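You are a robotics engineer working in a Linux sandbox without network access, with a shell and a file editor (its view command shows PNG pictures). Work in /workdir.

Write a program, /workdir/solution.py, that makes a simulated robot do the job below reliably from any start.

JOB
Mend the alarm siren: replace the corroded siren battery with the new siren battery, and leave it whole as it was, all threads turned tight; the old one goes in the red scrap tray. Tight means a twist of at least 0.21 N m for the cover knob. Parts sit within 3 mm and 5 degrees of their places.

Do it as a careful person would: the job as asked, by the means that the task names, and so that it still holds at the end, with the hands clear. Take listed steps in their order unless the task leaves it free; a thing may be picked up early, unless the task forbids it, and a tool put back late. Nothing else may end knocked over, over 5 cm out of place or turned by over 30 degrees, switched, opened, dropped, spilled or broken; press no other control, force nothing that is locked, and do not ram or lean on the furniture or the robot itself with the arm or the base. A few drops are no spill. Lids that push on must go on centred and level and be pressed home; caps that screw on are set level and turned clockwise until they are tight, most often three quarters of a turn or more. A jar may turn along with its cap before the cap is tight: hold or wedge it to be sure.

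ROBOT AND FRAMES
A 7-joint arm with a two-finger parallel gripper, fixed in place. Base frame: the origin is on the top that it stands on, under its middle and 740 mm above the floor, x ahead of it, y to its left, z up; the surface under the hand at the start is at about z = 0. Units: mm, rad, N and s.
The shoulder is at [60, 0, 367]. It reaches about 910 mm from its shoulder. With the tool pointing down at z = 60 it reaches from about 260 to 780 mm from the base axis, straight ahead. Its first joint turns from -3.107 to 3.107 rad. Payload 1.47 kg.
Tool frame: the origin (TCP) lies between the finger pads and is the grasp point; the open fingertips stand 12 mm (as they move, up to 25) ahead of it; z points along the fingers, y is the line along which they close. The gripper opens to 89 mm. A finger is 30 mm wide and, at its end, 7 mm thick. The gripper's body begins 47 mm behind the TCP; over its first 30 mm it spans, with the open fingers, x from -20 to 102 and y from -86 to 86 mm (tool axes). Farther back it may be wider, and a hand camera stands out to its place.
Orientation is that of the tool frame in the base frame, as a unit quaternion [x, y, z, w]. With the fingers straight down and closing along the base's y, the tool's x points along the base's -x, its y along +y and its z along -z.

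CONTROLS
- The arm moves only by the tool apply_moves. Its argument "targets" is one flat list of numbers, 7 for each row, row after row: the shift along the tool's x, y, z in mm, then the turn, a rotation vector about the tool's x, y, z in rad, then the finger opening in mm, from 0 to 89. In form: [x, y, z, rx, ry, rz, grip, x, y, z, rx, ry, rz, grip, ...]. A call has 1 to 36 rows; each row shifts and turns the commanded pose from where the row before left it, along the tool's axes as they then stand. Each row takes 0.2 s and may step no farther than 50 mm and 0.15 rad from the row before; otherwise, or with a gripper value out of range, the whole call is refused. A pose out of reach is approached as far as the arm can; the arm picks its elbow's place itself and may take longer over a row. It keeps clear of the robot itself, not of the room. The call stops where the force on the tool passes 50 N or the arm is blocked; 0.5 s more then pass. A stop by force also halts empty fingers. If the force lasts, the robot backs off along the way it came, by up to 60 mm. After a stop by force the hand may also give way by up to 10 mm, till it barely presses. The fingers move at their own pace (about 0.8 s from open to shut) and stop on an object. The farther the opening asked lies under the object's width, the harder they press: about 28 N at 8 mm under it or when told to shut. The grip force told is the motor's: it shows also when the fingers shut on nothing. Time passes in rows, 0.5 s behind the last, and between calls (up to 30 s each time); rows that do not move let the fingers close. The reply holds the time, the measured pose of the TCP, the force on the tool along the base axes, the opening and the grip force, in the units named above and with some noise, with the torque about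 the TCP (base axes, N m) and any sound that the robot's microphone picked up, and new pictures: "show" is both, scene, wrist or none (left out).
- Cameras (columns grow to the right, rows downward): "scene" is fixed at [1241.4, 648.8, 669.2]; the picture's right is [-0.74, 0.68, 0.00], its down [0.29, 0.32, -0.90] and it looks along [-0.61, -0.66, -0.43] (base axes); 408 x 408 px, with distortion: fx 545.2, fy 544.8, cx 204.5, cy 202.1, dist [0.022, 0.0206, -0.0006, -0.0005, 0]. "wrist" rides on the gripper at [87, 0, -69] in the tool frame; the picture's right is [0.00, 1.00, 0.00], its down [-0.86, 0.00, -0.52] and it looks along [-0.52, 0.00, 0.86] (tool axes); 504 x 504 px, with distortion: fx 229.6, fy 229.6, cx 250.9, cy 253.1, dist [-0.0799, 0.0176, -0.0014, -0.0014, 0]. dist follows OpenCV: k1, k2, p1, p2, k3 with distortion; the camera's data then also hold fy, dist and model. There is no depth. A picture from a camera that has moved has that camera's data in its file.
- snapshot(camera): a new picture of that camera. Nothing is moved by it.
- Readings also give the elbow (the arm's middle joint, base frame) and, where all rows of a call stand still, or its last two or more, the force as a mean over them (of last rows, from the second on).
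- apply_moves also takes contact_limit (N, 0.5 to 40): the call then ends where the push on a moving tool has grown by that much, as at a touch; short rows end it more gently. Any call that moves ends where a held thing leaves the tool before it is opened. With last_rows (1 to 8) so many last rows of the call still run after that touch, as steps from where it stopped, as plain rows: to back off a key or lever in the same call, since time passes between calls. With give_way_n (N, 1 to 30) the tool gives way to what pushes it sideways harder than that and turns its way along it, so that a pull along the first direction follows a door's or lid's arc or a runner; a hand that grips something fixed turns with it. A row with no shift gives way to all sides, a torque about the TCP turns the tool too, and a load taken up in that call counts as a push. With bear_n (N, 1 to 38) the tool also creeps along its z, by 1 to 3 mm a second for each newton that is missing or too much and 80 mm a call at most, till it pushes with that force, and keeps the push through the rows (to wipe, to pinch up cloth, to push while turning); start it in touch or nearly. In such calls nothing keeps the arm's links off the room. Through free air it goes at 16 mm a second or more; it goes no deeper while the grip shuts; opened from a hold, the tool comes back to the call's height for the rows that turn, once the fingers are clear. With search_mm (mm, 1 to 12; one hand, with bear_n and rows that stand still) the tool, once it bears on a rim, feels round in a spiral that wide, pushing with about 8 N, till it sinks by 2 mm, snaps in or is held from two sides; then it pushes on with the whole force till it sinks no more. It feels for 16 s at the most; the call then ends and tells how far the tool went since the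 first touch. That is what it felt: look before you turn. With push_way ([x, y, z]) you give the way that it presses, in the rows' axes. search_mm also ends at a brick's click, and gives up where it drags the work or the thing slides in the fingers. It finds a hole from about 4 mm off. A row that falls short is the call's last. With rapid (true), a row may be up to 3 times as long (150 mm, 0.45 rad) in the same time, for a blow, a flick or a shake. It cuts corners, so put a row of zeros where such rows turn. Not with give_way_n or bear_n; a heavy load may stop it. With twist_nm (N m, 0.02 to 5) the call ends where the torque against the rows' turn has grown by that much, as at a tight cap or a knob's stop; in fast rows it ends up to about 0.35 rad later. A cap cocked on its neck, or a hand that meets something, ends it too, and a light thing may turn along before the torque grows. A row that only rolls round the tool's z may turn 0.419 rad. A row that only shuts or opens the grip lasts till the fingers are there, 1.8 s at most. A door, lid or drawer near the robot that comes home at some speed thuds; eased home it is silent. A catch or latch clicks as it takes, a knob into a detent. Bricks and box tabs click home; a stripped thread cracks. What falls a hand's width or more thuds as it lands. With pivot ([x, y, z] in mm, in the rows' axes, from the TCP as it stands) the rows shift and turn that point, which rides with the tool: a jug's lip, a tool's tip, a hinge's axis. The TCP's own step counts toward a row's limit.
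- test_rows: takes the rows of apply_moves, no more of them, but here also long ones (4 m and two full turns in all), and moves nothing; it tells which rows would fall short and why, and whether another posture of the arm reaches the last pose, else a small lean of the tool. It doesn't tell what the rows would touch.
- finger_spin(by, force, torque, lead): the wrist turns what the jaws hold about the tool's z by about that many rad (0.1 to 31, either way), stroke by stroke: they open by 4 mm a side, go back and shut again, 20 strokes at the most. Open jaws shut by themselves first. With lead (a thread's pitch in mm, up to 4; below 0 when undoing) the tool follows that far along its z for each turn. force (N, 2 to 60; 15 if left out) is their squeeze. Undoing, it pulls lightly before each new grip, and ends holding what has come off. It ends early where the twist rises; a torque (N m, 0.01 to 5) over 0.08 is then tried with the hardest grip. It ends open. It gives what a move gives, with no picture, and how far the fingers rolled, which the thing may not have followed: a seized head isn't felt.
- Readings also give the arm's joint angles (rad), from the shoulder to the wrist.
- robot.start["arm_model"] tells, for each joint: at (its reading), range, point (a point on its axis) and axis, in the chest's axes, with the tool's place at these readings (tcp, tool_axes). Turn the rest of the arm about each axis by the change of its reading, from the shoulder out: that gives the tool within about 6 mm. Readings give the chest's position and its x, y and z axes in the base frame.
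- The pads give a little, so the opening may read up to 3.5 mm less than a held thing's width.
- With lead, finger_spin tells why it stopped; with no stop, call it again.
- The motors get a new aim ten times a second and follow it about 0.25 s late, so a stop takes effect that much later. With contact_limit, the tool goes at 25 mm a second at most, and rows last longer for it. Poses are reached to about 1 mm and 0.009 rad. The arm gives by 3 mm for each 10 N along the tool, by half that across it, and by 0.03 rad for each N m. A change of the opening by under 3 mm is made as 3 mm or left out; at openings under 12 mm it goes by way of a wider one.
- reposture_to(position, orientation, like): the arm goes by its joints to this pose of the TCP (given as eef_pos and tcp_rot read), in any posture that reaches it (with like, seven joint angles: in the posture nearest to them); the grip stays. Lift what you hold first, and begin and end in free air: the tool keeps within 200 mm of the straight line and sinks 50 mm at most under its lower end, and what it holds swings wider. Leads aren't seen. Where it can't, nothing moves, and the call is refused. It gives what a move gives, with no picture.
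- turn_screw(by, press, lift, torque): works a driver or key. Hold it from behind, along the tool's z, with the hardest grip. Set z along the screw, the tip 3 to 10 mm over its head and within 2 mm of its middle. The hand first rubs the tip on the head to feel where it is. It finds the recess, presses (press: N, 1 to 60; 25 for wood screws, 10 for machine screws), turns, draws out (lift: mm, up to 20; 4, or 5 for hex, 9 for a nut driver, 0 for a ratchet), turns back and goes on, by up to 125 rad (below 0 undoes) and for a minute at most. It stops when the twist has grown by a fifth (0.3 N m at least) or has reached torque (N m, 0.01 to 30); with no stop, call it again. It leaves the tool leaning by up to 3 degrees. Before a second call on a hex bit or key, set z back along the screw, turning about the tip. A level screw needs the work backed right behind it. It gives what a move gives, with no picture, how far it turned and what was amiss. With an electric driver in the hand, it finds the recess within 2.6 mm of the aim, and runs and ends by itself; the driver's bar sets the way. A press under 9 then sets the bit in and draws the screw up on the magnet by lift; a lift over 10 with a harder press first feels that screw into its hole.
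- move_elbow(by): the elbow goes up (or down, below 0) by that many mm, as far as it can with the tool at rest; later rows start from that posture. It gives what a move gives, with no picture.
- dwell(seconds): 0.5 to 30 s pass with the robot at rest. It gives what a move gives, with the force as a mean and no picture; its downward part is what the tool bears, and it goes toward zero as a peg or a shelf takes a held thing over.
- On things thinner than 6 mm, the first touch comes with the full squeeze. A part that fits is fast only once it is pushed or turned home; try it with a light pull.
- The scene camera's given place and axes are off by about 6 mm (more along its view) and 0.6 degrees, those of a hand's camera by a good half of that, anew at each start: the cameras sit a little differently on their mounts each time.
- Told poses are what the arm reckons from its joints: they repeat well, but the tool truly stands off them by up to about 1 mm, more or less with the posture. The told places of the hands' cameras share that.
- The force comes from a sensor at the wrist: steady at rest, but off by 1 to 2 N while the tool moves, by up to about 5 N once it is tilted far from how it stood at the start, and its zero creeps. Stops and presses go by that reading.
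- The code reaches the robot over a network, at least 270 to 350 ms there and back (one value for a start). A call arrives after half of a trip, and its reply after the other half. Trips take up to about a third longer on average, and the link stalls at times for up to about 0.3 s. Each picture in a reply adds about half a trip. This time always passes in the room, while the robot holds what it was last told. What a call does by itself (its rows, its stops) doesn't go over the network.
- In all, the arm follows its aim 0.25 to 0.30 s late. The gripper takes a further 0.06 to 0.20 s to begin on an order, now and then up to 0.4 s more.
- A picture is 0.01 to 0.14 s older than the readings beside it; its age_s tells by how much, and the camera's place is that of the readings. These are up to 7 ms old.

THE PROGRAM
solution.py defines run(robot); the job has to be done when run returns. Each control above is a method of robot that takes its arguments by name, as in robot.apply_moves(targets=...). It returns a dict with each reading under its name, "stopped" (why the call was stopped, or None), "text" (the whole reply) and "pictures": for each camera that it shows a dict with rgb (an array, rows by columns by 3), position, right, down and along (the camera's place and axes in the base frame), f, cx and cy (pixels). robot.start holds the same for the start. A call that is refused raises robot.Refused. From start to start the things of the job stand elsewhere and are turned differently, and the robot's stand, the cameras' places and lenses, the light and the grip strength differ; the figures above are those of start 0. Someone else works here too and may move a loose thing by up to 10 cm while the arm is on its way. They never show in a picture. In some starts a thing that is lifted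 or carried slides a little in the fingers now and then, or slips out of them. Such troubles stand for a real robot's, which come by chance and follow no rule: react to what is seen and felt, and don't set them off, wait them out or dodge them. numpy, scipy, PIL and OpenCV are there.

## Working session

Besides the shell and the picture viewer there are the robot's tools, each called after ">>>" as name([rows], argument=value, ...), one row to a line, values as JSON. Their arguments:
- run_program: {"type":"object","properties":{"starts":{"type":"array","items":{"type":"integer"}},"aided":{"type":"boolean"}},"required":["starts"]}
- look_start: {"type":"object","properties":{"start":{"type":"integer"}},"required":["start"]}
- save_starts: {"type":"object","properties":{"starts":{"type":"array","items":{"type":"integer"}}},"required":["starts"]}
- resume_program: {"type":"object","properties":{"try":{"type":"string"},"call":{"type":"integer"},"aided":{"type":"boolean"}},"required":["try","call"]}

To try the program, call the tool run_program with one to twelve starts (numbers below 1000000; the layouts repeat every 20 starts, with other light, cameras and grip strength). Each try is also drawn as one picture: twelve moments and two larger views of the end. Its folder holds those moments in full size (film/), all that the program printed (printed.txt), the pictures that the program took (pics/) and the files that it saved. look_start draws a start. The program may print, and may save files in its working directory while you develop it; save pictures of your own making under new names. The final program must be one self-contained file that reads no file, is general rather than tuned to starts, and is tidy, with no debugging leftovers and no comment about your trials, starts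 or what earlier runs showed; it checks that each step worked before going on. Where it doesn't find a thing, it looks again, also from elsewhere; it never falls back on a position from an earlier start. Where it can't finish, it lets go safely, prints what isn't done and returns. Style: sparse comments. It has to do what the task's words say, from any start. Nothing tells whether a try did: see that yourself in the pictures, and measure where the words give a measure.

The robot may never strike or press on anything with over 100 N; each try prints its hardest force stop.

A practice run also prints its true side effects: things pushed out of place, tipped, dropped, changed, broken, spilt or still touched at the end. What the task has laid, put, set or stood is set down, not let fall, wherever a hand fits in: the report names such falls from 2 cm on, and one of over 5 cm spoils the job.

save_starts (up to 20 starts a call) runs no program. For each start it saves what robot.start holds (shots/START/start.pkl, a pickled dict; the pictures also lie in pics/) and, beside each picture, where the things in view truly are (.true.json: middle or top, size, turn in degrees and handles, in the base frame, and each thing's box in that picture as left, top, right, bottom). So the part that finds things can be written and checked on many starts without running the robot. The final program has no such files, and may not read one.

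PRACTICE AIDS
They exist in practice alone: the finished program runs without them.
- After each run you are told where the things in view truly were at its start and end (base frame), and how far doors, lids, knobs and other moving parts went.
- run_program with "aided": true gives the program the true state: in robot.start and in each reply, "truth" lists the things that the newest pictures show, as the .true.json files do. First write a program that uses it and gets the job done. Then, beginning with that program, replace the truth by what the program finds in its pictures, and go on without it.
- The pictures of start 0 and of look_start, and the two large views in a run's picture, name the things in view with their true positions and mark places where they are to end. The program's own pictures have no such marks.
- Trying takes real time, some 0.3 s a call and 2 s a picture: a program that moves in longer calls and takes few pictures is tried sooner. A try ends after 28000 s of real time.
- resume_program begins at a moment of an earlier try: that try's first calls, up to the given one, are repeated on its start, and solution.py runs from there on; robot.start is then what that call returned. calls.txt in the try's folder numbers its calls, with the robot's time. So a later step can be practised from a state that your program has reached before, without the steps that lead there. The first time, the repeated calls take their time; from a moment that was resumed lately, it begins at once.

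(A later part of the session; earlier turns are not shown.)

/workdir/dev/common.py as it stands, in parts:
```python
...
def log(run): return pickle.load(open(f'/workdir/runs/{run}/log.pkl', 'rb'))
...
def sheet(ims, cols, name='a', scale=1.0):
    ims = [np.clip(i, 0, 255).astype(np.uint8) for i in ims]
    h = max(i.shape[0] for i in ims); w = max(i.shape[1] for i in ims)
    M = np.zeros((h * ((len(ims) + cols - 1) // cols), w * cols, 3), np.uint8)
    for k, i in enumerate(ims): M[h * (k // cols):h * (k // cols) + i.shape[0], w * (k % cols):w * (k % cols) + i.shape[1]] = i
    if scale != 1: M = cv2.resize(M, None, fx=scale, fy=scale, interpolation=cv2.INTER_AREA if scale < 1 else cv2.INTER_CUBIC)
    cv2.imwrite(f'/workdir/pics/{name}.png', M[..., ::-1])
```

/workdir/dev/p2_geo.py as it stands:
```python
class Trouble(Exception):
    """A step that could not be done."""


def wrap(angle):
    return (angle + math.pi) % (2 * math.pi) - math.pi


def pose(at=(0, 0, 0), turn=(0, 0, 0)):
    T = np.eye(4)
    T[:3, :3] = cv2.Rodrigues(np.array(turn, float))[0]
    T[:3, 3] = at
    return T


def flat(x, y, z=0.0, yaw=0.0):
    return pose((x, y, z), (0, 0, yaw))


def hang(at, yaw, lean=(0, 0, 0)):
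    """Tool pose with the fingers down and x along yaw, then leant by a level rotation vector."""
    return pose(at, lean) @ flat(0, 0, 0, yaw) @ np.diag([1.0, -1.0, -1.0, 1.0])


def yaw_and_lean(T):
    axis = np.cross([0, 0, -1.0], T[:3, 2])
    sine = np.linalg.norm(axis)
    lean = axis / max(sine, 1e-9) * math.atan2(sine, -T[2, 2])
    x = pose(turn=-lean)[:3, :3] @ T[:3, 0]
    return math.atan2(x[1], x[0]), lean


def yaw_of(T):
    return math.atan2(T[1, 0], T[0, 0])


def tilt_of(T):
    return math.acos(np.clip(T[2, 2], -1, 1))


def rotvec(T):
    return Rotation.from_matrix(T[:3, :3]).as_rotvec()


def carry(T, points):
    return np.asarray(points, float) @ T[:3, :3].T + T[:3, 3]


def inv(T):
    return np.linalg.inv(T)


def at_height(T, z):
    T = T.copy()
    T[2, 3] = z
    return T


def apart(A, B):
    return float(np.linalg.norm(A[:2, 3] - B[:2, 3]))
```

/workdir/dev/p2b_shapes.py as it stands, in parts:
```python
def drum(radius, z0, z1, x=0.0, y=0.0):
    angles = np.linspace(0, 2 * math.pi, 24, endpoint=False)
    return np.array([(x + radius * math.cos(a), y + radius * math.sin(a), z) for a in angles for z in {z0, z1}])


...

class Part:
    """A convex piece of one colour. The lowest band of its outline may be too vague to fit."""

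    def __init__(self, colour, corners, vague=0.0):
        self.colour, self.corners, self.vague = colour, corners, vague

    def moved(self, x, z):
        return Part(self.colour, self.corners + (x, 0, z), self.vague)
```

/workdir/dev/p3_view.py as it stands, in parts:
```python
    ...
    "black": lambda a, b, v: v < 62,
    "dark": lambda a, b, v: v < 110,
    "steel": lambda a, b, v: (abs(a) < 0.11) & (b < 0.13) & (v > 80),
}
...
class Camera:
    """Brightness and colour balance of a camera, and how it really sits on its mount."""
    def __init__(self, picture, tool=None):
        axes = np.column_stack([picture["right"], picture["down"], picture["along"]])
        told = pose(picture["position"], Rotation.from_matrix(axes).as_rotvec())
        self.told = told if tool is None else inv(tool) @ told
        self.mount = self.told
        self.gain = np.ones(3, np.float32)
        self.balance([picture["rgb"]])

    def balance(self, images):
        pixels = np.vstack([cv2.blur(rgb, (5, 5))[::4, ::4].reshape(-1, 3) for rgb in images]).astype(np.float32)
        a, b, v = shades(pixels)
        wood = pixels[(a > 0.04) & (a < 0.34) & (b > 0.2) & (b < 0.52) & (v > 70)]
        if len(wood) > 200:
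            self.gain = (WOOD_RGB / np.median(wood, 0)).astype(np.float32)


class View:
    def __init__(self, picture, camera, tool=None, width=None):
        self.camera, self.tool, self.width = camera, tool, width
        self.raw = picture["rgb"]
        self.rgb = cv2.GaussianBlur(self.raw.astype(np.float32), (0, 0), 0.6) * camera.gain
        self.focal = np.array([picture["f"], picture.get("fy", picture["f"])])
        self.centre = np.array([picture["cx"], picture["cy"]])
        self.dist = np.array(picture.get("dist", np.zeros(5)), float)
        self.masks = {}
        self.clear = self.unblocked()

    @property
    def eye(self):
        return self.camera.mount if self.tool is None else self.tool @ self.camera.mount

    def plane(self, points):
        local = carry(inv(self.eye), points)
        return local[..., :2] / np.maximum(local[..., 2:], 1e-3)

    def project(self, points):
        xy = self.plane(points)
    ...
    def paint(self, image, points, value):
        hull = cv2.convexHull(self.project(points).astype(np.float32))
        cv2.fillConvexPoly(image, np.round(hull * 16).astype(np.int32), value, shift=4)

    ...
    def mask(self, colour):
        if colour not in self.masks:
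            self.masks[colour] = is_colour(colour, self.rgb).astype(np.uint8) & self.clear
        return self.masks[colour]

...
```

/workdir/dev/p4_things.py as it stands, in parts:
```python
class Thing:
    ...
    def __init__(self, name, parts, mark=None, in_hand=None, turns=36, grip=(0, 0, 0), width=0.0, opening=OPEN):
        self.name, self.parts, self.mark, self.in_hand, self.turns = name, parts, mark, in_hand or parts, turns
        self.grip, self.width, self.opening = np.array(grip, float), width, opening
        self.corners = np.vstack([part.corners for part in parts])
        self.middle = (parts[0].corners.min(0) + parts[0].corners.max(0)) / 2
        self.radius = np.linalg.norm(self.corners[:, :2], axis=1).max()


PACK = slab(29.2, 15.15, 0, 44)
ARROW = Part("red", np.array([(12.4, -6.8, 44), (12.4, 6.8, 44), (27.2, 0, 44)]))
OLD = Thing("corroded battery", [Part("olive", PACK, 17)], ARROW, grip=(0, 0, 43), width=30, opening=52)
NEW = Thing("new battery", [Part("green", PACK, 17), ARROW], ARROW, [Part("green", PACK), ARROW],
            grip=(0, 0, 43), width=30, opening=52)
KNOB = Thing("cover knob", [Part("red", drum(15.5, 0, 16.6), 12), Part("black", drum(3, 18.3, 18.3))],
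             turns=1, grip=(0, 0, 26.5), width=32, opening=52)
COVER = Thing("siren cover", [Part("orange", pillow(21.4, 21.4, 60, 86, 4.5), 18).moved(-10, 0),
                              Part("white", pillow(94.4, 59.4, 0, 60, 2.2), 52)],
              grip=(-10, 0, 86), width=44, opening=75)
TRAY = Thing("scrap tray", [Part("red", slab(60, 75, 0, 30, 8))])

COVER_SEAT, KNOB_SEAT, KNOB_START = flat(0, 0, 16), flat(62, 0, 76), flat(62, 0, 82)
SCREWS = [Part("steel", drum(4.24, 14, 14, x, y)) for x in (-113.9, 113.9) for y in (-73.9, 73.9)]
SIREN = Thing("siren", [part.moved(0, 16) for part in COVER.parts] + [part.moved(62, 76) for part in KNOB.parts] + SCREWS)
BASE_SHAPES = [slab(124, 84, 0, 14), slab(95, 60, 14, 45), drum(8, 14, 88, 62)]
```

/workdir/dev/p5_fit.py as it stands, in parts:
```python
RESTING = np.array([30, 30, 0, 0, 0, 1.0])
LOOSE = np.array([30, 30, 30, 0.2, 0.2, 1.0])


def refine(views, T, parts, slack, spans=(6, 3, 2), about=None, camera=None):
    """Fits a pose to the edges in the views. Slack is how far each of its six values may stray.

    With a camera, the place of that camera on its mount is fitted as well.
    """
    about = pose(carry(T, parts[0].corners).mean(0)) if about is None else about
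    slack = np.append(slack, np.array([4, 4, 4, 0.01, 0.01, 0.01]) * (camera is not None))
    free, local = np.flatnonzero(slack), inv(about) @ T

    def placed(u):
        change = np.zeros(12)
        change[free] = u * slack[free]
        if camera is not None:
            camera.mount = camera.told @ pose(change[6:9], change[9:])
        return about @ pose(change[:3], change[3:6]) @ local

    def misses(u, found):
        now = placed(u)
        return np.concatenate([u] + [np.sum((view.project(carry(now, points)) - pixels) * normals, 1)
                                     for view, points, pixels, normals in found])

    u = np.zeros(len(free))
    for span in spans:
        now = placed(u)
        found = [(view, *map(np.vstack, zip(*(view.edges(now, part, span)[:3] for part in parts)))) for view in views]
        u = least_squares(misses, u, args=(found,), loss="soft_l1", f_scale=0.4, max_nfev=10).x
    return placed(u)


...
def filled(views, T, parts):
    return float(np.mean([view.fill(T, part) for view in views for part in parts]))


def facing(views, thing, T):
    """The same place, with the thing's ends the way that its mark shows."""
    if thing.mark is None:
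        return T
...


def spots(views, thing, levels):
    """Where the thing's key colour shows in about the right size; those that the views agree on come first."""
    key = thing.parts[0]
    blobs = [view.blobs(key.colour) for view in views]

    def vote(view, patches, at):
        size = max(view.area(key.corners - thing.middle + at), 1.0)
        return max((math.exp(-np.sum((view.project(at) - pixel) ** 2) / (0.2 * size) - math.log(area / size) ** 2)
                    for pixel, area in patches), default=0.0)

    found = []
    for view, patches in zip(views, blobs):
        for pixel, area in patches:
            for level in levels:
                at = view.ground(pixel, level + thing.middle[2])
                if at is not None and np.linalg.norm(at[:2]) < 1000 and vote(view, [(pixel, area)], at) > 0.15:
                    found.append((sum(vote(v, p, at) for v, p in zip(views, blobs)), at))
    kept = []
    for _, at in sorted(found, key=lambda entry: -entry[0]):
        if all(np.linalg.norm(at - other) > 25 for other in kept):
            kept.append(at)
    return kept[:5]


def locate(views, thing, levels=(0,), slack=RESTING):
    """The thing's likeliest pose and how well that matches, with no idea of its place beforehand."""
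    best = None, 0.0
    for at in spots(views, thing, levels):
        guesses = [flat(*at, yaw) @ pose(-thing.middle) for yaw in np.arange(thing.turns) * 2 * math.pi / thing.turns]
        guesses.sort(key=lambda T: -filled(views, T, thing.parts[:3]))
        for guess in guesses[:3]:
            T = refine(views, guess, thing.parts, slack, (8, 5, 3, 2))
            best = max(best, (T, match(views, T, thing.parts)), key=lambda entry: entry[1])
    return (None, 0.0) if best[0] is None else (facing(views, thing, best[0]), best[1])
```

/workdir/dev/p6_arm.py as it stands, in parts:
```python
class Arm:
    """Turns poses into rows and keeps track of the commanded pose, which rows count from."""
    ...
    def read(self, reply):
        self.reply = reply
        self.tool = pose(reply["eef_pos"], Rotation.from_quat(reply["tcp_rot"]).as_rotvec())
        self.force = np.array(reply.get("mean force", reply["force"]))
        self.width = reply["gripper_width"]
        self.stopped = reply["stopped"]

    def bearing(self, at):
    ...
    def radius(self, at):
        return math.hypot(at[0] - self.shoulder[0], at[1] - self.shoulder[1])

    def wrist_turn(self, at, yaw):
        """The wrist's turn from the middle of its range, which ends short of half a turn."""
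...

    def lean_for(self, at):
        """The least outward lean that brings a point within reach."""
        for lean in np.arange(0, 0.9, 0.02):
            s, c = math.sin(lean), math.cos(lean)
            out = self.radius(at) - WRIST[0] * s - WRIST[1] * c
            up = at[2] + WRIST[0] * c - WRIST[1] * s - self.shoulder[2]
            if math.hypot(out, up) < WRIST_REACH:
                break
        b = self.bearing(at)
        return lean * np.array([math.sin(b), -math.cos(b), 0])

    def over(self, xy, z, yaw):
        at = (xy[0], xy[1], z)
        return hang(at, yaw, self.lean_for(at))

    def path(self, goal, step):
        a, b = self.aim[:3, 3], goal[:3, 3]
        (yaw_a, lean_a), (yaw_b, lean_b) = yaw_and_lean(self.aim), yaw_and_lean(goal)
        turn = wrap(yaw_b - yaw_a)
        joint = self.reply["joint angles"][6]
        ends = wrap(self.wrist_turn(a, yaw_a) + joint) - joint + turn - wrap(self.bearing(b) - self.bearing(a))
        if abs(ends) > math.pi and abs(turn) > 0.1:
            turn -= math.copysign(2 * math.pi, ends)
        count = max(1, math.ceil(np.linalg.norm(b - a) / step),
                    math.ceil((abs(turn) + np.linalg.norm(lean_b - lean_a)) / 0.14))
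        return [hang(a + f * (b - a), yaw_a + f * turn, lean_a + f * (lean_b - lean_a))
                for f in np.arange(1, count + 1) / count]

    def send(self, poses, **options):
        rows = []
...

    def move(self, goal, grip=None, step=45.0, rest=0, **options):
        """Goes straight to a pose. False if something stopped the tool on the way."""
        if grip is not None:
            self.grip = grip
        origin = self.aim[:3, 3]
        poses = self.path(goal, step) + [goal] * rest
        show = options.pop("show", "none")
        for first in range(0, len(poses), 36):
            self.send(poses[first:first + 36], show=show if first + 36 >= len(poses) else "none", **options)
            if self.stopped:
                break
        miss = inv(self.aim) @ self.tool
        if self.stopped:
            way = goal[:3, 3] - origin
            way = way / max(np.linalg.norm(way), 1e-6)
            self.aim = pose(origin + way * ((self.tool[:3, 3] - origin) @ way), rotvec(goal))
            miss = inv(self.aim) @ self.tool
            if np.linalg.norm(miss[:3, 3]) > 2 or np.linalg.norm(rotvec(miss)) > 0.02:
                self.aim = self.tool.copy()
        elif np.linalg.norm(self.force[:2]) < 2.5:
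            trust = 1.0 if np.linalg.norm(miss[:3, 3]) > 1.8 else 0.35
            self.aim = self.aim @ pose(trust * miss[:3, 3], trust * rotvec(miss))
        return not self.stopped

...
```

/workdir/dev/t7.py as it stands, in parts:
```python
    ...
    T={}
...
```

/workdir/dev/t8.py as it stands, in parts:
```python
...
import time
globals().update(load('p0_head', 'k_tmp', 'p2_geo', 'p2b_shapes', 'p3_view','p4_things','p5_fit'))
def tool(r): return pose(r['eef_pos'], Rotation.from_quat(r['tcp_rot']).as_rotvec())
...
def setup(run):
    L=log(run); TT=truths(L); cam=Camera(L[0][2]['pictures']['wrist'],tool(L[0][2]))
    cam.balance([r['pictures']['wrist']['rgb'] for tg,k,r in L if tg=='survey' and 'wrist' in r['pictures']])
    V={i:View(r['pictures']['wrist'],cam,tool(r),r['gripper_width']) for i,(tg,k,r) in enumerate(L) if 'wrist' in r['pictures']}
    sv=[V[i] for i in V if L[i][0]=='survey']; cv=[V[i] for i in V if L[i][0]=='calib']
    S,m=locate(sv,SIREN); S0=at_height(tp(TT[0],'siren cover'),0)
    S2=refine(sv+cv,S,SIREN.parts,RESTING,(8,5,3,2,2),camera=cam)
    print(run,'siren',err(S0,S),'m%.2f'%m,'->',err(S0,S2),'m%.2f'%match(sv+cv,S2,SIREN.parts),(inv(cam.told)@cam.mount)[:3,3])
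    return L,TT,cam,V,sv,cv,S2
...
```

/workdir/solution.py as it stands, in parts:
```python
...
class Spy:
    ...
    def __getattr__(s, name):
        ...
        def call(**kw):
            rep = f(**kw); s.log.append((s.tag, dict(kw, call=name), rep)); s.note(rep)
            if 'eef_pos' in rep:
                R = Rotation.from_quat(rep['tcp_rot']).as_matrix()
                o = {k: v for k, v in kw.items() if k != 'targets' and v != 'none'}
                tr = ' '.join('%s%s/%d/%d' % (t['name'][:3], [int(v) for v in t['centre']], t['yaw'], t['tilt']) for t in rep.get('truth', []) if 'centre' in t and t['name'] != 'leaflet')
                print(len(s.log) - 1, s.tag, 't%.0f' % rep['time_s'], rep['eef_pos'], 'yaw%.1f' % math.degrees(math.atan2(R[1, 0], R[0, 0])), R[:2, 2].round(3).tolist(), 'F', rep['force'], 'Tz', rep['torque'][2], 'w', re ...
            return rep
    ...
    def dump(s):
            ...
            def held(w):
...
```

```bash
cd /workdir/dev; cat > p0_head.py <<'E'
"""Replaces the siren's battery: knob off, cover off, swap, cover on, knob tight.

Lengths are in mm and angles in rad. A pose is a 4 x 4 matrix. The siren's frame lies on the table
under the middle of the cover, with x toward the knob.
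"""
import math
from functools import cached_property

import cv2
import numpy as np
from scipy.optimize import least_squares
from scipy.spatial.transform import Rotation

TRIES = 6
TIGHT = 0.3
OPEN = 89.0
WRIST = (247.0, 76.0)  # the wrist's centre lies this far behind and beside the TCP
WRIST_REACH = 635.0
BODY_EDGE = (27.0, 0.0, -41.0)
WOOD_RGB = np.array([178.0, 151.0, 108.0])
FINGERS_DOWN = np.diag([1.0, -1.0, -1.0, 1.0])


E
python3 - <<'E'
s=open('p2_geo.py').read()
s=s.replace('''    """A step that could not be done."""
''','''    """A step that could not be done."""


class Hitch(Trouble):
    """An attempt that failed but can be repeated."""
''').replace("np.diag([1.0, -1.0, -1.0, 1.0])","FINGERS_DOWN")
s=s.replace('''def apart(''','''def raised(T, by):
    return at_height(T, T[2, 3] + by)


def apart(''')
open('p2_geo.py','w').write(s)
s=open('p2b_shapes.py').read()
s=s.replace('''class Part:''','''def grid(xs, ys, z):
    return np.array([(x, y, z) for x in xs for y in ys], float)


def tip_reach(width):
    return float(np.interp(width, (0, 15, 32, 46, 60, 75, 89), (25.5, 25.5, 24.8, 23.4, 21.3, 17.6, 12.4)))


def hand_points(width):
    """The underside of the fingers, the body and the camera, in the tool's frame."""
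    half, tip, across = width / 2, tip_reach(width), (-15, 0, 15)
    return np.vstack([grid(across, (-half - 8, -half, half, half + 8), tip),
                      grid(across, (-half - 16, half + 16), tip - 22),
                      grid(across, (-half - 30, half + 30), tip - 38),
                      grid((-20, 0, 20), np.linspace(-86, 86, 13), -44),
                      grid(np.linspace(-40, 110, 11), (-30, -15, 0, 15, 30), -47)])


class Part:''')
open('p2b_shapes.py','w').write(s)
s=open('p3_view.py').read()
s=s.replace('''        self.rgb = cv2.GaussianBlur(self.raw.astype(np.float32), (0, 0), 0.6) * camera.gain
''','').replace('''    @property
    def eye(self):''','''    @cached_property
    def rgb(self):
        return cv2.GaussianBlur(self.raw.astype(np.float32), (0, 0), 0.6) * self.camera.gain

    @property
    def eye(self):''')
s=s.replace('''        self.told = told if tool is None else inv(tool) @ told
        self.mount = self.told
''','''        self.mount = told if tool is None else inv(tool) @ told
''').replace('''    "dark": lambda a, b, v: v < 110,
''','')
open('p3_view.py','w').write(s)
s=open('p5_fit.py').read()
s=s.replace('''    free, local = np.flatnonzero(slack), inv(about) @ T
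''','''    free, local, mount = np.flatnonzero(slack), inv(about) @ T, camera and camera.mount
''').replace("camera.told @ pose","mount @ pose")
s=s.replace('''LOOSE = np.array([30, 30, 30, 0.2, 0.2, 1.0])
''','''LOOSE = np.array([30, 30, 30, 0.2, 0.2, 1.0])
IN_HAND = np.array([0.4, 0.5, 4, 0, 0, 0.005])
''')
s=s.replace("def spots(views, thing, levels):","def spots(views, thing, levels, allowed):").replace("if at is not None and np.linalg.norm(at[:2]) < 1000 and vote","if at is not None and allowed(at) and vote")
s=s.replace("def locate(views, thing, levels=(0,), slack=RESTING):","def locate(views, thing, levels=(0,), slack=RESTING, allowed=lambda at: np.linalg.norm(at) < 1000):").replace("spots(views, thing, levels):\n        guesses","spots(views, thing, levels, allowed):\n        guesses")
open('p5_fit.py','w').write(s)
s=open('p4_things.py').read()
s=s.replace("drum(15.5, 0, 16.6), 12), Part(\"black\", drum(3, 18.3, 18.3))","drum(15.5, 0, 17), 12), Part(\"black\", drum(3, 18.1, 18.1))").replace("grip=(-10, 0, 86)","grip=(0, 0, 86)").replace("width=30, opening=52","width=30, opening=50")
s=s.replace('''[:, :2], axis=1).max()
''','''[:, :2], axis=1).max()
        self.underside = grid(*(np.linspace(-h, h, int(h / 7) + 2) for h in self.corners.max(0)[:2]), 0)
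''')
s=s.replace("COVER_SEAT, KNOB_SEAT, KNOB_START = flat(0, 0, 16), flat(62, 0, 76), flat(62, 0, 82)","COVER_SEAT, HOLDER = flat(0, 0, 16), flat(-55, 0, 16, math.pi / 2)\nKNOB_SEAT, KNOB_START = flat(62, 0, 76), flat(62, 0, 82)")
open('p4_things.py','w').write(s)
E
cat > p5b_bench.py <<'E'
class Bench:
    """A map of the table: where it is bare, and how high things stand on it."""

    CELL, REACH = 4.0, 1000.0

    def __init__(self, views, shapes):
        axis = np.arange(-self.REACH, self.REACH, self.CELL)
        self.points = np.dstack([*np.meshgrid(axis, axis), np.zeros((len(axis), len(axis)))])
        bare = (self.painted(shapes, 14) > 0).astype(np.uint8)
        for view in views:
            wood = cv2.morphologyEx(view.mask("wood"), cv2.MORPH_OPEN, np.ones((3, 3), np.uint8))
            bare |= view.at(wood, view.project(self.points))
        _, labels = cv2.connectedComponents(cv2.morphologyEx(bare, cv2.MORPH_CLOSE, np.ones((5, 5), np.uint8)))
        # Whatever is neither table nor a known thing is taken to rise steeply from its edge.
        self.others = np.minimum(1.7 * self.distance(labels != self.at(labels, shapes[0].mean(0))), 280)

    def cells(self, points):
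        return np.clip(np.round((points[..., :2] + self.REACH) / self.CELL), 0, len(self.points) - 1).astype(np.int32)

    def at(self, image, points):
        cells = self.cells(points)
        return image[cells[..., 1], cells[..., 0]]

    def distance(self, region):
        return self.CELL * cv2.distanceTransform(region.astype(np.uint8), cv2.DIST_L2, 5)

    def painted(self, shapes, margin):
        heights = np.zeros(self.points.shape[:2], np.float32)
        for shape in sorted(shapes, key=lambda s: s[:, 2].max()):
            cv2.fillConvexPoly(heights, cv2.convexHull(self.cells(shape)), float(shape[:, 2].max()))
        size = 2 * round(margin / self.CELL) + 1
        return cv2.dilate(heights, cv2.getStructuringElement(cv2.MORPH_ELLIPSE, (size, size)))

    def heights(self, shapes, margin=0):
        return np.maximum(self.painted(shapes, margin), self.others)

    def depth(self, heights, points):
        """How far the points reach into what stands on the table; below zero, how far above it they stay."""
        return float(np.max(self.at(heights, points) - points[:, 2]))


E
python3 - <<'E'
s=open('p6_arm.py').read()
a=s.index("    def over(self"); b=s.index("    def path(")
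s=s[:a]+'''    def leant(self, T):
        """A pose, leant about its TCP as far as the arm's reach asks."""
        return pose(T[:3, 3], self.lean_for(T[:3, 3])) @ pose(turn=rotvec(T))

    def over(self, at, z, yaw):
        return self.leant(hang((at[0], at[1], z), yaw))

'''+s[b:]
s=s.replace("return math.hypot(at[0] - self.shoulder[0], at[1] - self.shoulder[1])","return np.linalg.norm(at[..., :2] - self.shoulder[:2], axis=-1)")
s=s.replace('''        self.stopped = reply["stopped"]
''','''        self.stopped = reply["stopped"] or ""
''')
a=s.index("    def move(self")
s=s[:a]+'''    def move(self, goal, grip=None, step=45.0, **options):
        """Goes straight to a pose. False if something stopped the tool on the way."""
        if grip is not None:
            self.grip = grip
        origin = self.aim[:3, 3]
        poses = self.path(goal, step)
        for first in range(0, len(poses), 36):
            self.send(poses[first:first + 36], **options)
            if self.stopped:
                break
        if self.stopped:
            way = goal[:3, 3] - origin
            way = way / max(np.linalg.norm(way), 1e-6)
            self.aim = pose(origin + way * ((self.tool[:3, 3] - origin) @ way), rotvec(goal))
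        miss = inv(self.aim) @ self.tool
        far = np.linalg.norm(miss[:3, 3]) > 2 or np.linalg.norm(rotvec(miss)) > 0.02
        if far or "now the measured" in self.stopped:
            self.aim = self.tool.copy()
        elif not self.stopped:
            self.aim = self.aim @ pose(0.35 * miss[:3, 3], 0.35 * rotvec(miss))
        return not self.stopped

    def reach(self, goal, within=0.5, **options):
        """Moves, then corrects what the joints' play left over."""
        clear = self.move(goal, **options)
        for _ in range(3):
            miss = self.tool[:3, 3] - goal[:3, 3]
            if not clear or self.stopped or np.linalg.norm(miss[:2]) < within:
                break
            self.send([pose(-0.9 * miss) @ self.aim])
            self.aim = pose(self.tool[:3, 3], rotvec(self.aim))
        return not self.stopped

    def to_height(self, z, **options):
        return self.move(at_height(self.aim, z), **options)

    def fingers(self, opening):
        self.grip = opening
        self.send([self.aim])

    def picture(self):
        self.send([self.aim], show="wrist")
        return self.reply["pictures"]["wrist"]

    def feel_in(self):
        """Bears down and feels round for the opening."""
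        self.send([self.aim] * 4, bear_n=6, search_mm=3)
        self.aim = self.tool.copy()

    def spin(self, **options):
        self.read(self.robot.finger_spin(**options))
        self.aim = self.tool.copy()
        self.grip = 0.0 if self.reply["finger_force"] > 5 else self.width


'''
open('p6_arm.py','w').write(s)
E
cat > p7_hand.py <<'E'
class Worker:
    """Finds, takes, carries and sets down things, and keeps track of where they are."""

    def __init__(self, robot):
        self.arm = Arm(robot)
        self.camera = Camera(robot.start["pictures"]["wrist"], self.arm.tool)
        self.siren = self.bench = None
        self.place = {}
        self.held = self.hold = None
        self.headroom = 20.0

    def shapes(self, without=None):
        return [carry(self.siren, shape) for shape in BASE_SHAPES] + [
            carry(T, part.corners) for thing, T in self.place.items()
            if thing not in (without, self.held) for part in thing.parts]

    def view(self):
        picture = self.arm.picture()
        return View(picture, self.camera, self.arm.tool, self.arm.width)

    def view_past_load(self):
        view = self.view()
        for part in self.held.parts if self.held else []:
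            for x in (-4, 4):
                view.paint(view.clear, carry(self.arm.tool @ pose((x, 0, 2)) @ self.hold, part.corners * 1.08), 0)
        return view

    def go(self, goal, **options):
        clear = self.arm.move(goal, step=25 if self.held else 45, **options)
        self.check_grip()
        if not clear:
            self.headroom += 10
            raise Hitch("the hand met something on its way")

    def travel(self, goal, grip=None):
        """Goes up, across and down to a pose, clear of all that stands on the table."""
        arm = self.arm
        if self.bench is None:
            return self.go(goal)
        points = hand_points(max(arm.width, grip or 0))
        if self.held:
            points = np.vstack([points, carry(self.hold, self.held.underside)])
        heights = self.bench.heights(self.shapes(), 16)
        level = self.headroom + max(T[2, 3] + self.bench.depth(heights, carry(T, points))
                                    for T in [arm.aim] + arm.path(goal, 10))
        if level > arm.aim[2, 3] + 3:
            self.go(at_height(arm.aim, level), contact_limit=12)
        self.go(at_height(goal, max(level, goal[2, 3])), grip=grip)
        if level > goal[2, 3] + 1:
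            self.go(goal, contact_limit=6)

    def look_around(self, centres, height):
        """Four views, with the wrist a quarter turn farther for each."""
        turns = np.radians([135, 45, -45, -135])
        if self.arm.reply["joint angles"][6] > 0:
            turns = turns[::-1]
        views = []
        for k, turn in enumerate(turns):
            at = centres[k % len(centres)]
            self.travel(self.arm.over(at, height, self.arm.bearing(at) + turn), None if self.held else OPEN)
            views.append(self.view_past_load())
        return views

    def on_bench(self, at):
        return self.bench.at(self.bench.others, at) < 15

    def follow(self, thing, views):
        """Renews a thing's place from views that show it about where it was."""
        T = refine(views, self.place[thing], thing.parts, RESTING, (8, 5, 3, 2))
        if match(views, T, thing.parts) < SURE or filled(views, T, thing.parts[:1]) < 0.3:
            return False
        self.place[thing] = T
        return True

    def search(self, thing):
        """Looks around where a thing was, then all over the bench."""
        stations = [(self.place.pop(thing)[:3, 3], 200)] if thing in self.place else []
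        stations += [(carry(self.siren, (x, y, 0)), 290) for x, y in ((0, 0), (-200, -150), (0, -220))]
        for centre, height in stations:
            views = self.look_around([self.arm.nearest_easy(centre)], height)
            T, score = locate(views, thing, range(0, 90, 8), LOOSE, self.on_bench)
            if score > LIKELY:
                if tilt_of(T) < 0.12:
                    T = flat(*T[:2, 3], T[2, 3] if T[2, 3] > 2.5 else 0, yaw_of(T))
                self.place[thing] = T
                return
        raise Trouble(f"the {thing.name} is nowhere to be seen")

    def see(self, thing, view):
        """Brings a thing's place up to date, and tells whether it was still about there."""
        if self.follow(thing, [view]):
            self.place[thing] = facing([view], thing, self.place[thing])
            return True
        T, score = locate([view], thing, allowed=self.on_bench)
        if score > 0.8:
            self.place[thing] = T
        else:
            self.search(thing)
        return False

    def awkward(self, tool, thing, heights):
        """What speaks against a pose of the hand: things in its way, and the wrist's limit."""
        turn = abs(self.arm.wrist_turn(tool[:3, 3], yaw_and_lean(tool)[0]))
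        depth = self.bench.depth(heights, carry(tool, hand_points(thing.opening)))
        return max(depth + 5, 0) + 2 * turn + 150 * max(turn - 2.7, 0)

    def choose_grip(self, thing, goals):
        """The tool's pose in the thing's frame that suits both where the thing is and where it goes."""
        heights = self.bench.heights(self.shapes(without=thing), 8)

        def cost(grip):
            return sum(min(self.awkward(self.arm.leant(T @ grip), thing, heights) for T in places)
                       for places in ([self.place[thing]], goals))

        return min((flat(*thing.grip, yaw) @ FINGERS_DOWN for yaw in circle(12 if thing.turns == 1 else 2)), key=cost)

    def straddle(self, thing, goals):
        """Brings the open fingers around a thing, and follows it if it is moved meanwhile."""
        arm = self.arm
        for _ in range(TRIES):
            grip = self.choose_grip(thing, goals)

            def tool(back=0):
                return arm.leant(self.place[thing] @ grip) @ pose((0, 0, -back))

            self.travel(arm.leant(at_height(self.place[thing] @ grip, 165)), thing.opening)
            facing_before = self.place[thing][:3, 0]
            if not self.see(thing, self.view()) or self.place[thing][:3, 0] @ facing_before < 0:
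                continue
            self.go(tool(42), contact_limit=6)
            if not self.see(thing, self.view()):
                continue
            arm.reach(tool(30), within=0.7)
            touched = not arm.move(tool(), step=6, contact_limit=5)
            expected = self.place[thing]
            short = (inv(arm.tool) @ tool())[2, 3]
            if not (touched and short > 3) and self.follow(thing, [self.view()]) and apart(expected, self.place[thing]) < 3:
                return
            self.go(arm.aim @ pose((0, 0, -50)))
            self.see(thing, self.view())
        raise Hitch(f"the fingers did not get around the {thing.name}")

    def take(self, thing, goals):
        self.straddle(thing, goals)
        self.arm.fingers(0)
        if abs(self.arm.width - thing.width) > 4:
            self.release(thing)
            self.search(thing)
            raise Hitch(f"the fingers missed the {thing.name}")
        self.grasped(thing, self.place[thing])

    def grasped(self, thing, T):
        """Notes how a thing sits in the hand, now that the fingers have squared it up."""
        hold = inv(self.arm.tool) @ T
        across = hold[:3, 1] * np.sign(hold[1, 1])
        squaring = Rotation.align_vectors([(0, 1, 0)], [across])[0].as_rotvec()
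        hold = pose(turn=squaring) @ hold
        hold[1, 3] = 0
        self.held, self.hold = thing, hold

    def check_grip(self):
        thing = self.held
        if thing and (self.arm.width < thing.width - 8 or "left the tool" in self.arm.stopped):
            self.held = None
            self.place[thing] = at_height(self.arm.tool @ self.hold, 0)
            self.arm.to_height(max(self.arm.tool[2, 3], 200))
            self.search(thing)
            raise Hitch(f"the {thing.name} slipped out of the fingers")

    def check_hold(self):
        """Measures how far the held thing has slid or swung in the fingers."""
        views, parts = [self.view()], self.held.in_hand
        self.check_grip()
        tool = self.arm.tool

        def best(guesses, slack):
            fits = [refine(views, tool @ guess, parts, slack, about=tool) for guess in guesses]
            return max(((inv(tool) @ T, match(views, T, parts)) for T in fits), key=lambda fit: round(fit[1], 1))

        hold, score = best([pose((0, 0, slide)) @ self.hold for slide in (0, 4, 9)], IN_HAND)
        swung, swung_score = best([pose(turn=(0, a, 0)) @ hold for a in (0, -0.1, 0.1)], IN_HAND + (2, 0, 0, 0, 0.1, 0))
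        if swung_score > score + 0.15:
            hold, score = swung, swung_score
        if score > LIKELY:
            self.hold = pose((0, -hold[1, 3], 0)) @ hold

    def placing(self, goal):
        """The tool's pose that sets the held thing on a goal, leaning only where the reach asks it."""
        tool = self.arm.leant(goal @ inv(self.hold))
        T = tool @ self.hold
        return pose((*(goal[:2, 3] - T[:2, 3]), goal[2, 3] - carry(T, self.held.corners)[:, 2].min())) @ tool

    def gap(self, goal):
        return carry(self.arm.tool @ self.hold, self.held.corners)[:, 2].min() - goal[2, 3]

    def hover(self, goals):
        """Carries the held thing to just above the handiest of the goals."""
        heights = self.bench.heights(self.shapes(), 8)
        goal = min(goals, key=lambda T: self.awkward(self.placing(T), self.held, heights))
        self.travel(raised(self.placing(goal), 50))
        self.check_hold()
        return goal

    def lower(self, goal, fitted):
        """Lowers the held thing till it stands on its goal; a fitted one is felt into its seat."""
        arm = self.arm
        self.go(raised(self.placing(goal), 24), contact_limit=6)
        arm.reach(raised(self.placing(goal), 22))
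        self.check_hold()
        tool = self.placing(goal)
        if apart(tool, arm.tool) > 0.8:
            arm.reach(raised(tool, 20))
        touched = not arm.to_height(tool[2, 3] - 8, step=2, contact_limit=4)
        self.check_grip()
        if touched and self.gap(goal) > 2.5:
            self.check_hold()
            if fitted and self.gap(goal) > 2.5:
                arm.feel_in()
                self.check_grip()
        if not touched or self.gap(goal) > (3 if fitted else 7) or apart(arm.tool @ self.hold, goal) > 4:
            self.go(raised(arm.aim, 30))
            raise Hitch(f"the {self.held.name} did not come down on its place")

    def release(self, thing):
        self.held = None
        self.arm.fingers(thing.opening)
        self.go(self.arm.aim @ pose((0, 0, -45)))

    def set_down(self, goal, fitted=False):
        thing = self.held
        self.lower(goal, fitted)
        self.place[thing] = goal
        self.release(thing)
        self.see(thing, self.view())

    def free_spot(self, thing, elbow_room, shapes):
        """A bare place on the table near the siren, within easy reach."""
        bench = self.bench
        room = bench.distance(bench.heights(shapes) == 0) - thing.radius
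        radius = self.arm.radius(bench.points)
        worth = (4 * np.minimum(room, elbow_room) - np.linalg.norm(bench.points - self.siren[:3, 3], axis=-1)
                 - 4 * np.maximum(340 - radius, 0) - 4 * np.maximum(radius - 620, 0))
        worth[(room < 8) | (radius < 280) | (radius > 700)] = -np.inf
        if not np.isfinite(worth.max()):
            raise Trouble(f"there is no room to put the {thing.name} down")
        return flat(*bench.points.reshape(-1, 3)[worth.argmax()], yaw_of(self.siren))


E
cat > p8_job.py <<'E'
def turned(T, count):
    return [T @ flat(0, 0, 0, yaw) for yaw in circle(count)]


def repeat(attempt):
    """Tries a step until it goes through."""
    for _ in range(TRIES - 1):
        try:
            return attempt()
        except Hitch as hitch:
            print(f"Trying again: {hitch}.")
    return attempt()


class Job(Worker):
    def __init__(self, robot):
        super().__init__(robot)
        pictures = robot.start["pictures"]
        self.first_views = [View(pictures["wrist"], self.camera, self.arm.tool, self.arm.width),
                            View(pictures["scene"], Camera(pictures["scene"]))]
        self.holder = None

    def survey(self):
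        """Finds the siren, the hand camera's true place, the loose things and the bare table."""
        arm = self.arm
        self.go(at_height(arm.aim, max(arm.aim[2, 3], 330)), grip=OPEN)
        here = arm.tool[:3, 3]
        T, score = max((locate([view], SIREN) for view in self.first_views), key=lambda fit: fit[1])
        elsewhere = [here] + [carry(flat(0, 0, 0, turn), here) for turn in (0.35, -0.35)]
        for centre in elsewhere if score < 0.25 else [None]:
            if centre is not None:
                T, score = locate(self.look_around([centre], here[2]), SIREN)
            if score >= 0.2:
                break
        else:
            raise Trouble("the siren is nowhere to be seen")
        self.go(arm.over(T[:3, 3], arm.aim[2, 3], yaw_and_lean(arm.aim)[0]))
        views = self.look_around([T[:3, 3]], 290)
        self.camera.balance([view.raw for view in views])
        T = self.calibrate(views, locate(views, SIREN)[0])
        close = self.look_around([carry(T, (x, -10, 0)) for x in (60, -30)], 155)
        self.siren = self.calibrate(views + close, T)
        self.place = {COVER: self.siren @ COVER_SEAT, KNOB: self.siren @ KNOB_SEAT}
        for thing in (NEW, TRAY):
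            T, score = locate(views, thing)
            if score > LIKELY:
                self.place[thing] = T
        self.bench = Bench(views + close, self.shapes())
        for thing in (NEW, TRAY):
            if thing not in self.place:
                self.search(thing)

    def calibrate(self, views, T):
        if T is not None:
            T = refine(views, T, SIREN.parts, RESTING, (8, 5, 3, 2, 2), camera=self.camera)
        if T is None or match(views, T, SIREN.parts) < LIKELY:
            raise Trouble("the siren could not be made out")
        return T

    def pick(self, thing, goals):
        if self.held is not thing:
            self.take(thing, goals)

    def fit(self, thing, goals):
        """Seats a thing in the siren, and checks that it sits there."""
        self.pick(thing, goals)
        goal = self.hover(goals)
        self.set_down(goal, fitted=True)
        miss = inv(goal) @ self.place[thing]
        if np.linalg.norm(miss[:3, 3]) > 3 or (thing.turns > 1 and np.linalg.norm(rotvec(miss)) > 0.07):
            raise Hitch(f"the {thing.name} does not sit in its place")

    def park(self, thing):
        shapes = self.shapes(without=thing)
        if thing is KNOB:
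            shapes.append(carry(self.free_spot(COVER, 35, shapes), COVER.corners))
        goals = turned(self.free_spot(thing, 75 if thing is KNOB else 35, shapes), 12 if thing is KNOB else 1)
        self.pick(thing, goals)
        self.set_down(self.hover(goals))
        if self.place[thing][2, 3] > 2:
            raise Hitch(f"the {thing.name} does not stand on the table")

    def knob_height(self):
        """How high the knob stands above the cover on its stud, or None if it is not on the stud."""
        views = [self.view()]
        on_stud = np.array([0.3, 0.3, 10, 0, 0, 0])
        fits = [refine(views, raised(self.siren @ KNOB_SEAT, z), KNOB.parts, on_stud) for z in (0, 6)]
        T = max(fits, key=lambda fit: match(views, fit, KNOB.parts))
        if match(views, T, KNOB.parts) < SURE or apart(T, self.siren @ KNOB_SEAT) > 2.5:
            self.search(KNOB)
            return None
        self.place[KNOB] = T
        return T[2, 3] - KNOB_SEAT[2, 3]

    def grip_for_turning(self):
        seat = self.siren @ KNOB_SEAT
        self.straddle(KNOB, turned(seat, 12))
        self.arm.reach(hang((*seat[:2, 3], self.arm.tool[2, 3] + 1), yaw_of(self.arm.aim)))

    def unscrew(self):
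        arm = self.arm
        self.grip_for_turning()
        for _ in range(5):
            arm.spin(by=-28, force=20, lead=-1.0)
            if arm.stopped:
                break
        if "come off" in arm.stopped and abs(arm.width - KNOB.width) < 4:
            self.grasped(KNOB, arm.tool @ FINGERS_DOWN @ pose(-KNOB.grip))
            return
        self.release(KNOB)
        height = self.knob_height()
        if height is not None and height < 7:
            raise Hitch("the knob is still on its thread")

    def inspect_holder(self):
        """Looks at the old battery, and notes which way round it sits."""
        self.place[OLD] = self.siren @ HOLDER
        grip = self.choose_grip(OLD, [self.place[OLD]])
        self.travel(at_height(self.place[OLD] @ grip, 130), OLD.opening)
        self.see(OLD, self.view())
        found = self.place[OLD]
        self.holder = min(turned(self.siren @ HOLDER, 2), key=lambda T: abs(wrap(yaw_of(T) - yaw_of(found))))
        if apart(found, self.holder) > 4:
            self.holder = flat(*found[:2, 3], HOLDER[2, 3], yaw_of(found))

    def tray_goals(self):
        at = self.place[TRAY][:3, 3]
        bearing = self.arm.bearing(at)
        nearer = np.clip(self.arm.radius(at) - 700, 0, 12)
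        return turned(flat(*at[:2], TRAY_FLOOR, bearing) @ flat(-nearer, 0), 2 if nearer else 8)

    def in_tray(self):
        T = inv(self.place[TRAY]) @ self.place[OLD]
        corners = carry(T, OLD.corners)
        return np.all(np.abs(corners[:, :2]) < (60, 75)) and corners[:, 2].min() < TRAY_FLOOR + 4

    def scrap(self):
        self.pick(OLD, self.tray_goals())
        for _ in range(TRIES):
            expected = self.place[TRAY]
            goal = self.hover(self.tray_goals())
            if self.see(TRAY, self.view_past_load()) and apart(expected, self.place[TRAY]) < 5:
                break
        self.set_down(goal)
        self.see(TRAY, self.view())
        if not self.in_tray():
            raise Hitch("the corroded battery is not in the tray")

    def screw_on(self):
        arm = self.arm
        if self.held or apart(self.place[KNOB], self.siren @ KNOB_SEAT) > 3:
            self.fit(KNOB, turned(self.siren @ KNOB_START, 12))
        self.grip_for_turning()
        tight = False
        for _ in range(5):
            if arm.tool[2, 3] < KNOB_SEAT[2, 3] + KNOB.grip[2] + 2:
                arm.to_height(KNOB_SEAT[2, 3] + KNOB.grip[2] + 3)
            arm.spin(by=31, force=20, lead=1.0, torque=TIGHT)
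            tight = "torque asked" in arm.stopped
            if tight and arm.reply["fingers rolled"] < 1:
                break
        self.release(KNOB)
        height = self.knob_height()
        if tight and height is not None and height < 2:
            return
        if height is not None:
            self.unscrew()
            self.park(KNOB)
        raise Hitch("the knob did not screw down tight")

    def check_all(self):
        views = self.look_around([carry(self.siren, (-100, -40, 0))], 250)
        if match(views, refine(views, self.siren, SIREN.parts, RESTING / 30), SIREN.parts) < LIKELY:
            raise Trouble("the siren does not look whole")
        for thing in (TRAY, OLD):
            if not self.follow(thing, views):
                self.search(thing)
        if not self.in_tray():
            repeat(self.scrap)

    def let_go(self):
        """Sets down whatever is held, and takes the hand clear."""
        try:
            if self.held:
                repeat(lambda: self.park(self.held))
        except Trouble:
            if self.held:
                self.arm.to_height(20, step=4, contact_limit=4)
                self.arm.fingers(self.held.opening)
        self.arm.to_height(max(self.arm.tool[2, 3], 250))


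def run(robot):
    job = Job(robot)
    steps = [("find the siren", job.survey),
             ("unscrew the knob", job.unscrew),
             ("put the knob aside", lambda: job.park(KNOB)),
             ("put the cover aside", lambda: job.park(COVER)),
             ("find the corroded battery", job.inspect_holder),
             ("put the corroded battery in the tray", job.scrap),
             ("fit the new battery", lambda: job.fit(NEW, [job.holder])),
             ("fit the cover", lambda: job.fit(COVER, [job.siren @ COVER_SEAT])),
             ("screw the knob on tight", job.screw_on),
             ("check the result", job.check_all)]
    try:
        while steps:
            repeat(steps[0][1])
            steps.pop(0)
        print("The siren is mended, and the corroded battery is in the scrap tray.")
    except (Trouble, robot.Refused) as trouble:
        print(f"Stopped: {trouble}. Not done: {', '.join(name for name, _ in steps)}.")
    job.let_go()
E
python3 - <<'E'
s=open('p2_geo.py').read()
s=s.replace('''def pose(''','''def circle(count):
    return np.arange(count) * 2 * math.pi / count


def pose(''',1)
open('p2_geo.py','w').write(s)
s=open('p2b_shapes.py').read()
s=s.replace("    angles = np.linspace(0, 2 * math.pi, 24, endpoint=False)\n","").replace("radius * math.sin(a), z) for a in angles","radius * math.sin(a), z) for a in circle(24)")
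open('p2b_shapes.py','w').write(s)
s=open('p5_fit.py').read()
s=s.replace("np.arange(thing.turns) * 2 * math.pi / thing.turns","circle(thing.turns)").replace("RESTING = np","LIKELY, SURE = 0.45, 0.6\nRESTING = np")
open('p5_fit.py','w').write(s)
s=open('p4_things.py').read()
s=s.replace("COVER_SEAT, HOLDER =","TRAY_FLOOR = 4.0\nCOVER_SEAT, HOLDER =")
open('p4_things.py','w').write(s)
s=open('p6_arm.py').read()
s=s.replace('''    def lean_for(''','''    def nearest_easy(self, at):
        """The nearest point that is neither close to the base nor at full stretch."""
        radius = self.radius(at)
        return self.shoulder + (at - self.shoulder) * np.clip(radius, 280, 660) / radius

    def lean_for(''')
open('p6_arm.py','w').write(s)
E
cat > d_tail.py <<'E'


import pickle as _pk, sys as _sys, traceback as _tb
_LOG = open('trace.txt', 'w')
def _say(*a): print(*a, file=_LOG, flush=True)
def _fmt(T): return 'None' if T is None else '(%.1f %.1f %.1f y%.1f t%.1f)' % (*T[:3, 3], math.degrees(yaw_of(T)), math.degrees(tilt_of(T)))
class Spy:
    def __init__(s, robot):
        s._r = robot; s.start = robot.start; s.Refused = robot.Refused; s.log = [('start', {}, robot.start)]
    def __getattr__(s, name):
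        f = getattr(s._r, name)
        def call(**kw):
            fr = _sys._getframe(1); names = []
            while fr and fr.f_code.co_name != 'run':
                if fr.f_code.co_name not in ('send', 'move', 'repeat', '<lambda>', 'picture', 'view', 'inner', '_run', 'pick', 'to_height'): names.append(fr.f_code.co_name)
                fr = fr.f_back
            tag = '.'.join(names[::-1])
            rep = f(**kw); s.log.append((tag, dict(kw, call=name), rep))
            if 'eef_pos' in rep:
                R = Rotation.from_quat(rep['tcp_rot']).as_matrix()
                o = {k: v for k, v in kw.items() if k != 'targets' and v != 'none'}
                tr = ' '.join('%s%s/%d/%d' % (t['name'][:3], [int(v) for v in t['centre']], t['yaw'], t['tilt']) for t in rep.get('truth', []) if 'centre' in t and t['name'] != 'leaflet') if kw.get('show') else ''
                _say(len(s.log) - 1, tag, 't%.0f' % rep['time_s'], rep['eef_pos'], 'yaw%.1f' % math.degrees(math.atan2(R[1, 0], R[0, 0])), R[:2, 2].round(3).tolist(), 'F', rep['force'], 'Tz', rep['torque'][2], 'w', rep['gripper_width'], 'j7', rep['joint angles'][6], o or '', rep.get('fingers rolled', ''), (rep['stopped'] or '')[:110], '|', tr, *[l for l in rep['text'].split('\n') if l.startswith(('sound', 'heard'))])
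            return rep
        return call
def _wrap(cls, name, after):
    f = getattr(cls, name)
    def inner(self, *a, **k):
        r = f(self, *a, **k); after(self, r, *a, **k); return r
    setattr(cls, name, inner)
_last = [0]
_match = match
def match(*a):
    _last[0] = _match(*a); return _last[0]
_wrap(Worker, 'follow', lambda s, r, th, v: _say('   follow', th.name, r, 'm%.2f' % _last[0], 'f%.2f' % filled(v, s.place[th], th.parts[:1]), _fmt(s.place[th])))
_wrap(Worker, 'search', lambda s, r, th: (_say('   SEARCH', th.name, _fmt(s.place[th])), print('search', th.name, _fmt(s.place[th]))))
_wrap(Worker, 'check_hold', lambda s, r: _say('   hold', s.held.name, s.hold[:3, 3].round(1), 'yaw%.1f' % math.degrees(yaw_of(s.hold)), s.hold[:2, 2].round(3), 'm%.2f' % _match([View(s.arm.reply['pictures']['wrist'], s.camera, s.arm.tool, s.arm.width)], s.arm.tool @ s.hold, s.held.in_hand), _fmt(s.arm.tool @ s.hold)))
_wrap(Worker, 'lower', lambda s, r, g, f: _say('   lowered', s.held.name, 'gap%.1f' % s.gap(g), 'off%.1f' % apart(s.arm.tool @ s.hold, g)))
_wrap(Job, 'calibrate', lambda s, r, v, T: _say('   calibrate', _fmt(r), 'm%.2f' % _last[0], s.camera.mount[:3, 3].round(2)))
_wrap(Job, 'survey', lambda s, r: _say('   survey', {t.name: _fmt(T) for t, T in s.place.items()}))
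_wrap(Job, 'knob_height', lambda s, r: (_say('   knob height', r), print('knob height', r)))
_wrap(Arm, 'feel_in', lambda s, r: print('feel_in', s.tool[:3, 3].round(1)))
_run = run
def run(robot):
    r = Spy(robot)
    try: _run(r)
    except Exception: _tb.print_exc(file=_sys.stdout)
    finally: _pk.dump(r.log, open('log.pkl', 'wb'))
E
cat > build.sh <<'E'
#!/bin/sh
cd /workdir/dev
cat p0_head.py p2_geo.py p2b_shapes.py p3_view.py p4_things.py p5_fit.py p5b_bench.py p6_arm.py p7_hand.py p8_job.py > clean.py
if [ "$1" = dev ]; then cat clean.py d_tail.py > ../solution.py; else cp clean.py ../solution.py; fi
python3 -m py_compile ../solution.py && wc -l clean.py; rm -rf ../__pycache__
E
chmod +x build.sh; ./build.sh dev; sed -i "s/load('p0_head', 'k_tmp', 'p2_geo', 'p2b_shapes', 'p3_view','p4_things','p5_fit')/load('clean')/; s/,(inv(cam.told)@cam.mount)\[:3,3\]/,cam.mount[:3,3]/" t7.py t8.py
cat > t13.py <<'E'
from t8 import *
ims=[]
class R:
    pass
for run in ('012_start1','012_start3','012_start5','012_start6'):
    L,TT,cam,V,sv,cv,S=setup(run)
    r=R(); r.start=L[0][2]; j=Job(r); j.camera=cam; j.siren=S; j.place={COVER:S@COVER_SEAT,KNOB:S@KNOB_SEAT}
    for th in (NEW,TRAY): j.place[th],m=locate(sv,th); print(th.name,m)
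    t0=time.time(); j.bench=Bench(sv+cv,j.shapes()); print(time.time()-t0)
    sh=j.shapes(without=KNOB); c=j.free_spot(COVER,35,sh); k=j.free_spot(KNOB,75,sh+[carry(c,COVER.corners)])
    j.place[COVER]=c; j.place[KNOB]=k
    print((inv(S)@c)[:2,3],(inv(S)@k)[:2,3],j.arm.radius(c[:3,3]),j.arm.radius(k[:3,3]))
    h=j.bench.heights(j.shapes()); im=cv2.applyColorMap(np.clip(h*1.5+(h>0)*30,0,255).astype(np.uint8),cv2.COLORMAP_VIRIDIS)[...,::-1].copy(); cv2.circle(im,(265,250),5,(255,0,0),-1); ims.append(im[::-1,150:])
sheet(ims,4,scale=1.15)
E
python3 t13.py
```

```text
1072 clean.py
012_start1 siren [ 0.4 -0.4  0. ]  -0.5 m0.62 -> [ 0.1 -0.1  0. ]   0.3 m0.89 [ 85.2   -3.56 -67.05]
new battery 0.8372093023255814
scrap tray 0.6377708978328174
0.5992114543914795
[270.12  58.94] [   9.07 -175.9 ] 341.66651869915495 389.15191121206124
012_start3 siren [0.4 3.3 0. ]   1.0 m0.27 -> [0.6 0.1 0. ]  -0.1 m0.88 [ 84.69   2.62 -73.14]
new battery 0.8404907975460123
scrap tray 0.5211726384364821
0.32897019386291504
[   1.68 -230.15] [217.37  66.07] 348.4629822520607 342.238586369217
012_start5 siren [ 0.4 -0.4  0. ]  -0.1 m0.40 -> [ 0.4 -0.4  0. ]  -0.2 m0.90 [ 87.22   0.38 -63.19]
new battery 0.8392857142857143
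scrap tray 0.640625
0.3264620304107666
[  10.23 -232.87] [161.71 163.59] 366.7151483099655 341.3151036798694
012_start6 siren [0.1 0.7 0. ]   0.2 m0.65 -> [-0.4  0.5  0. ]  -0.1 m0.88 [ 84.6   -0.34 -62.69]
new battery 0.7964601769911505
scrap tray 0.6887966804979253
0.2485208511352539
[  -1.27 -230.52] [214.41   1.78] 400.00202499487426 358.2558024652218
```

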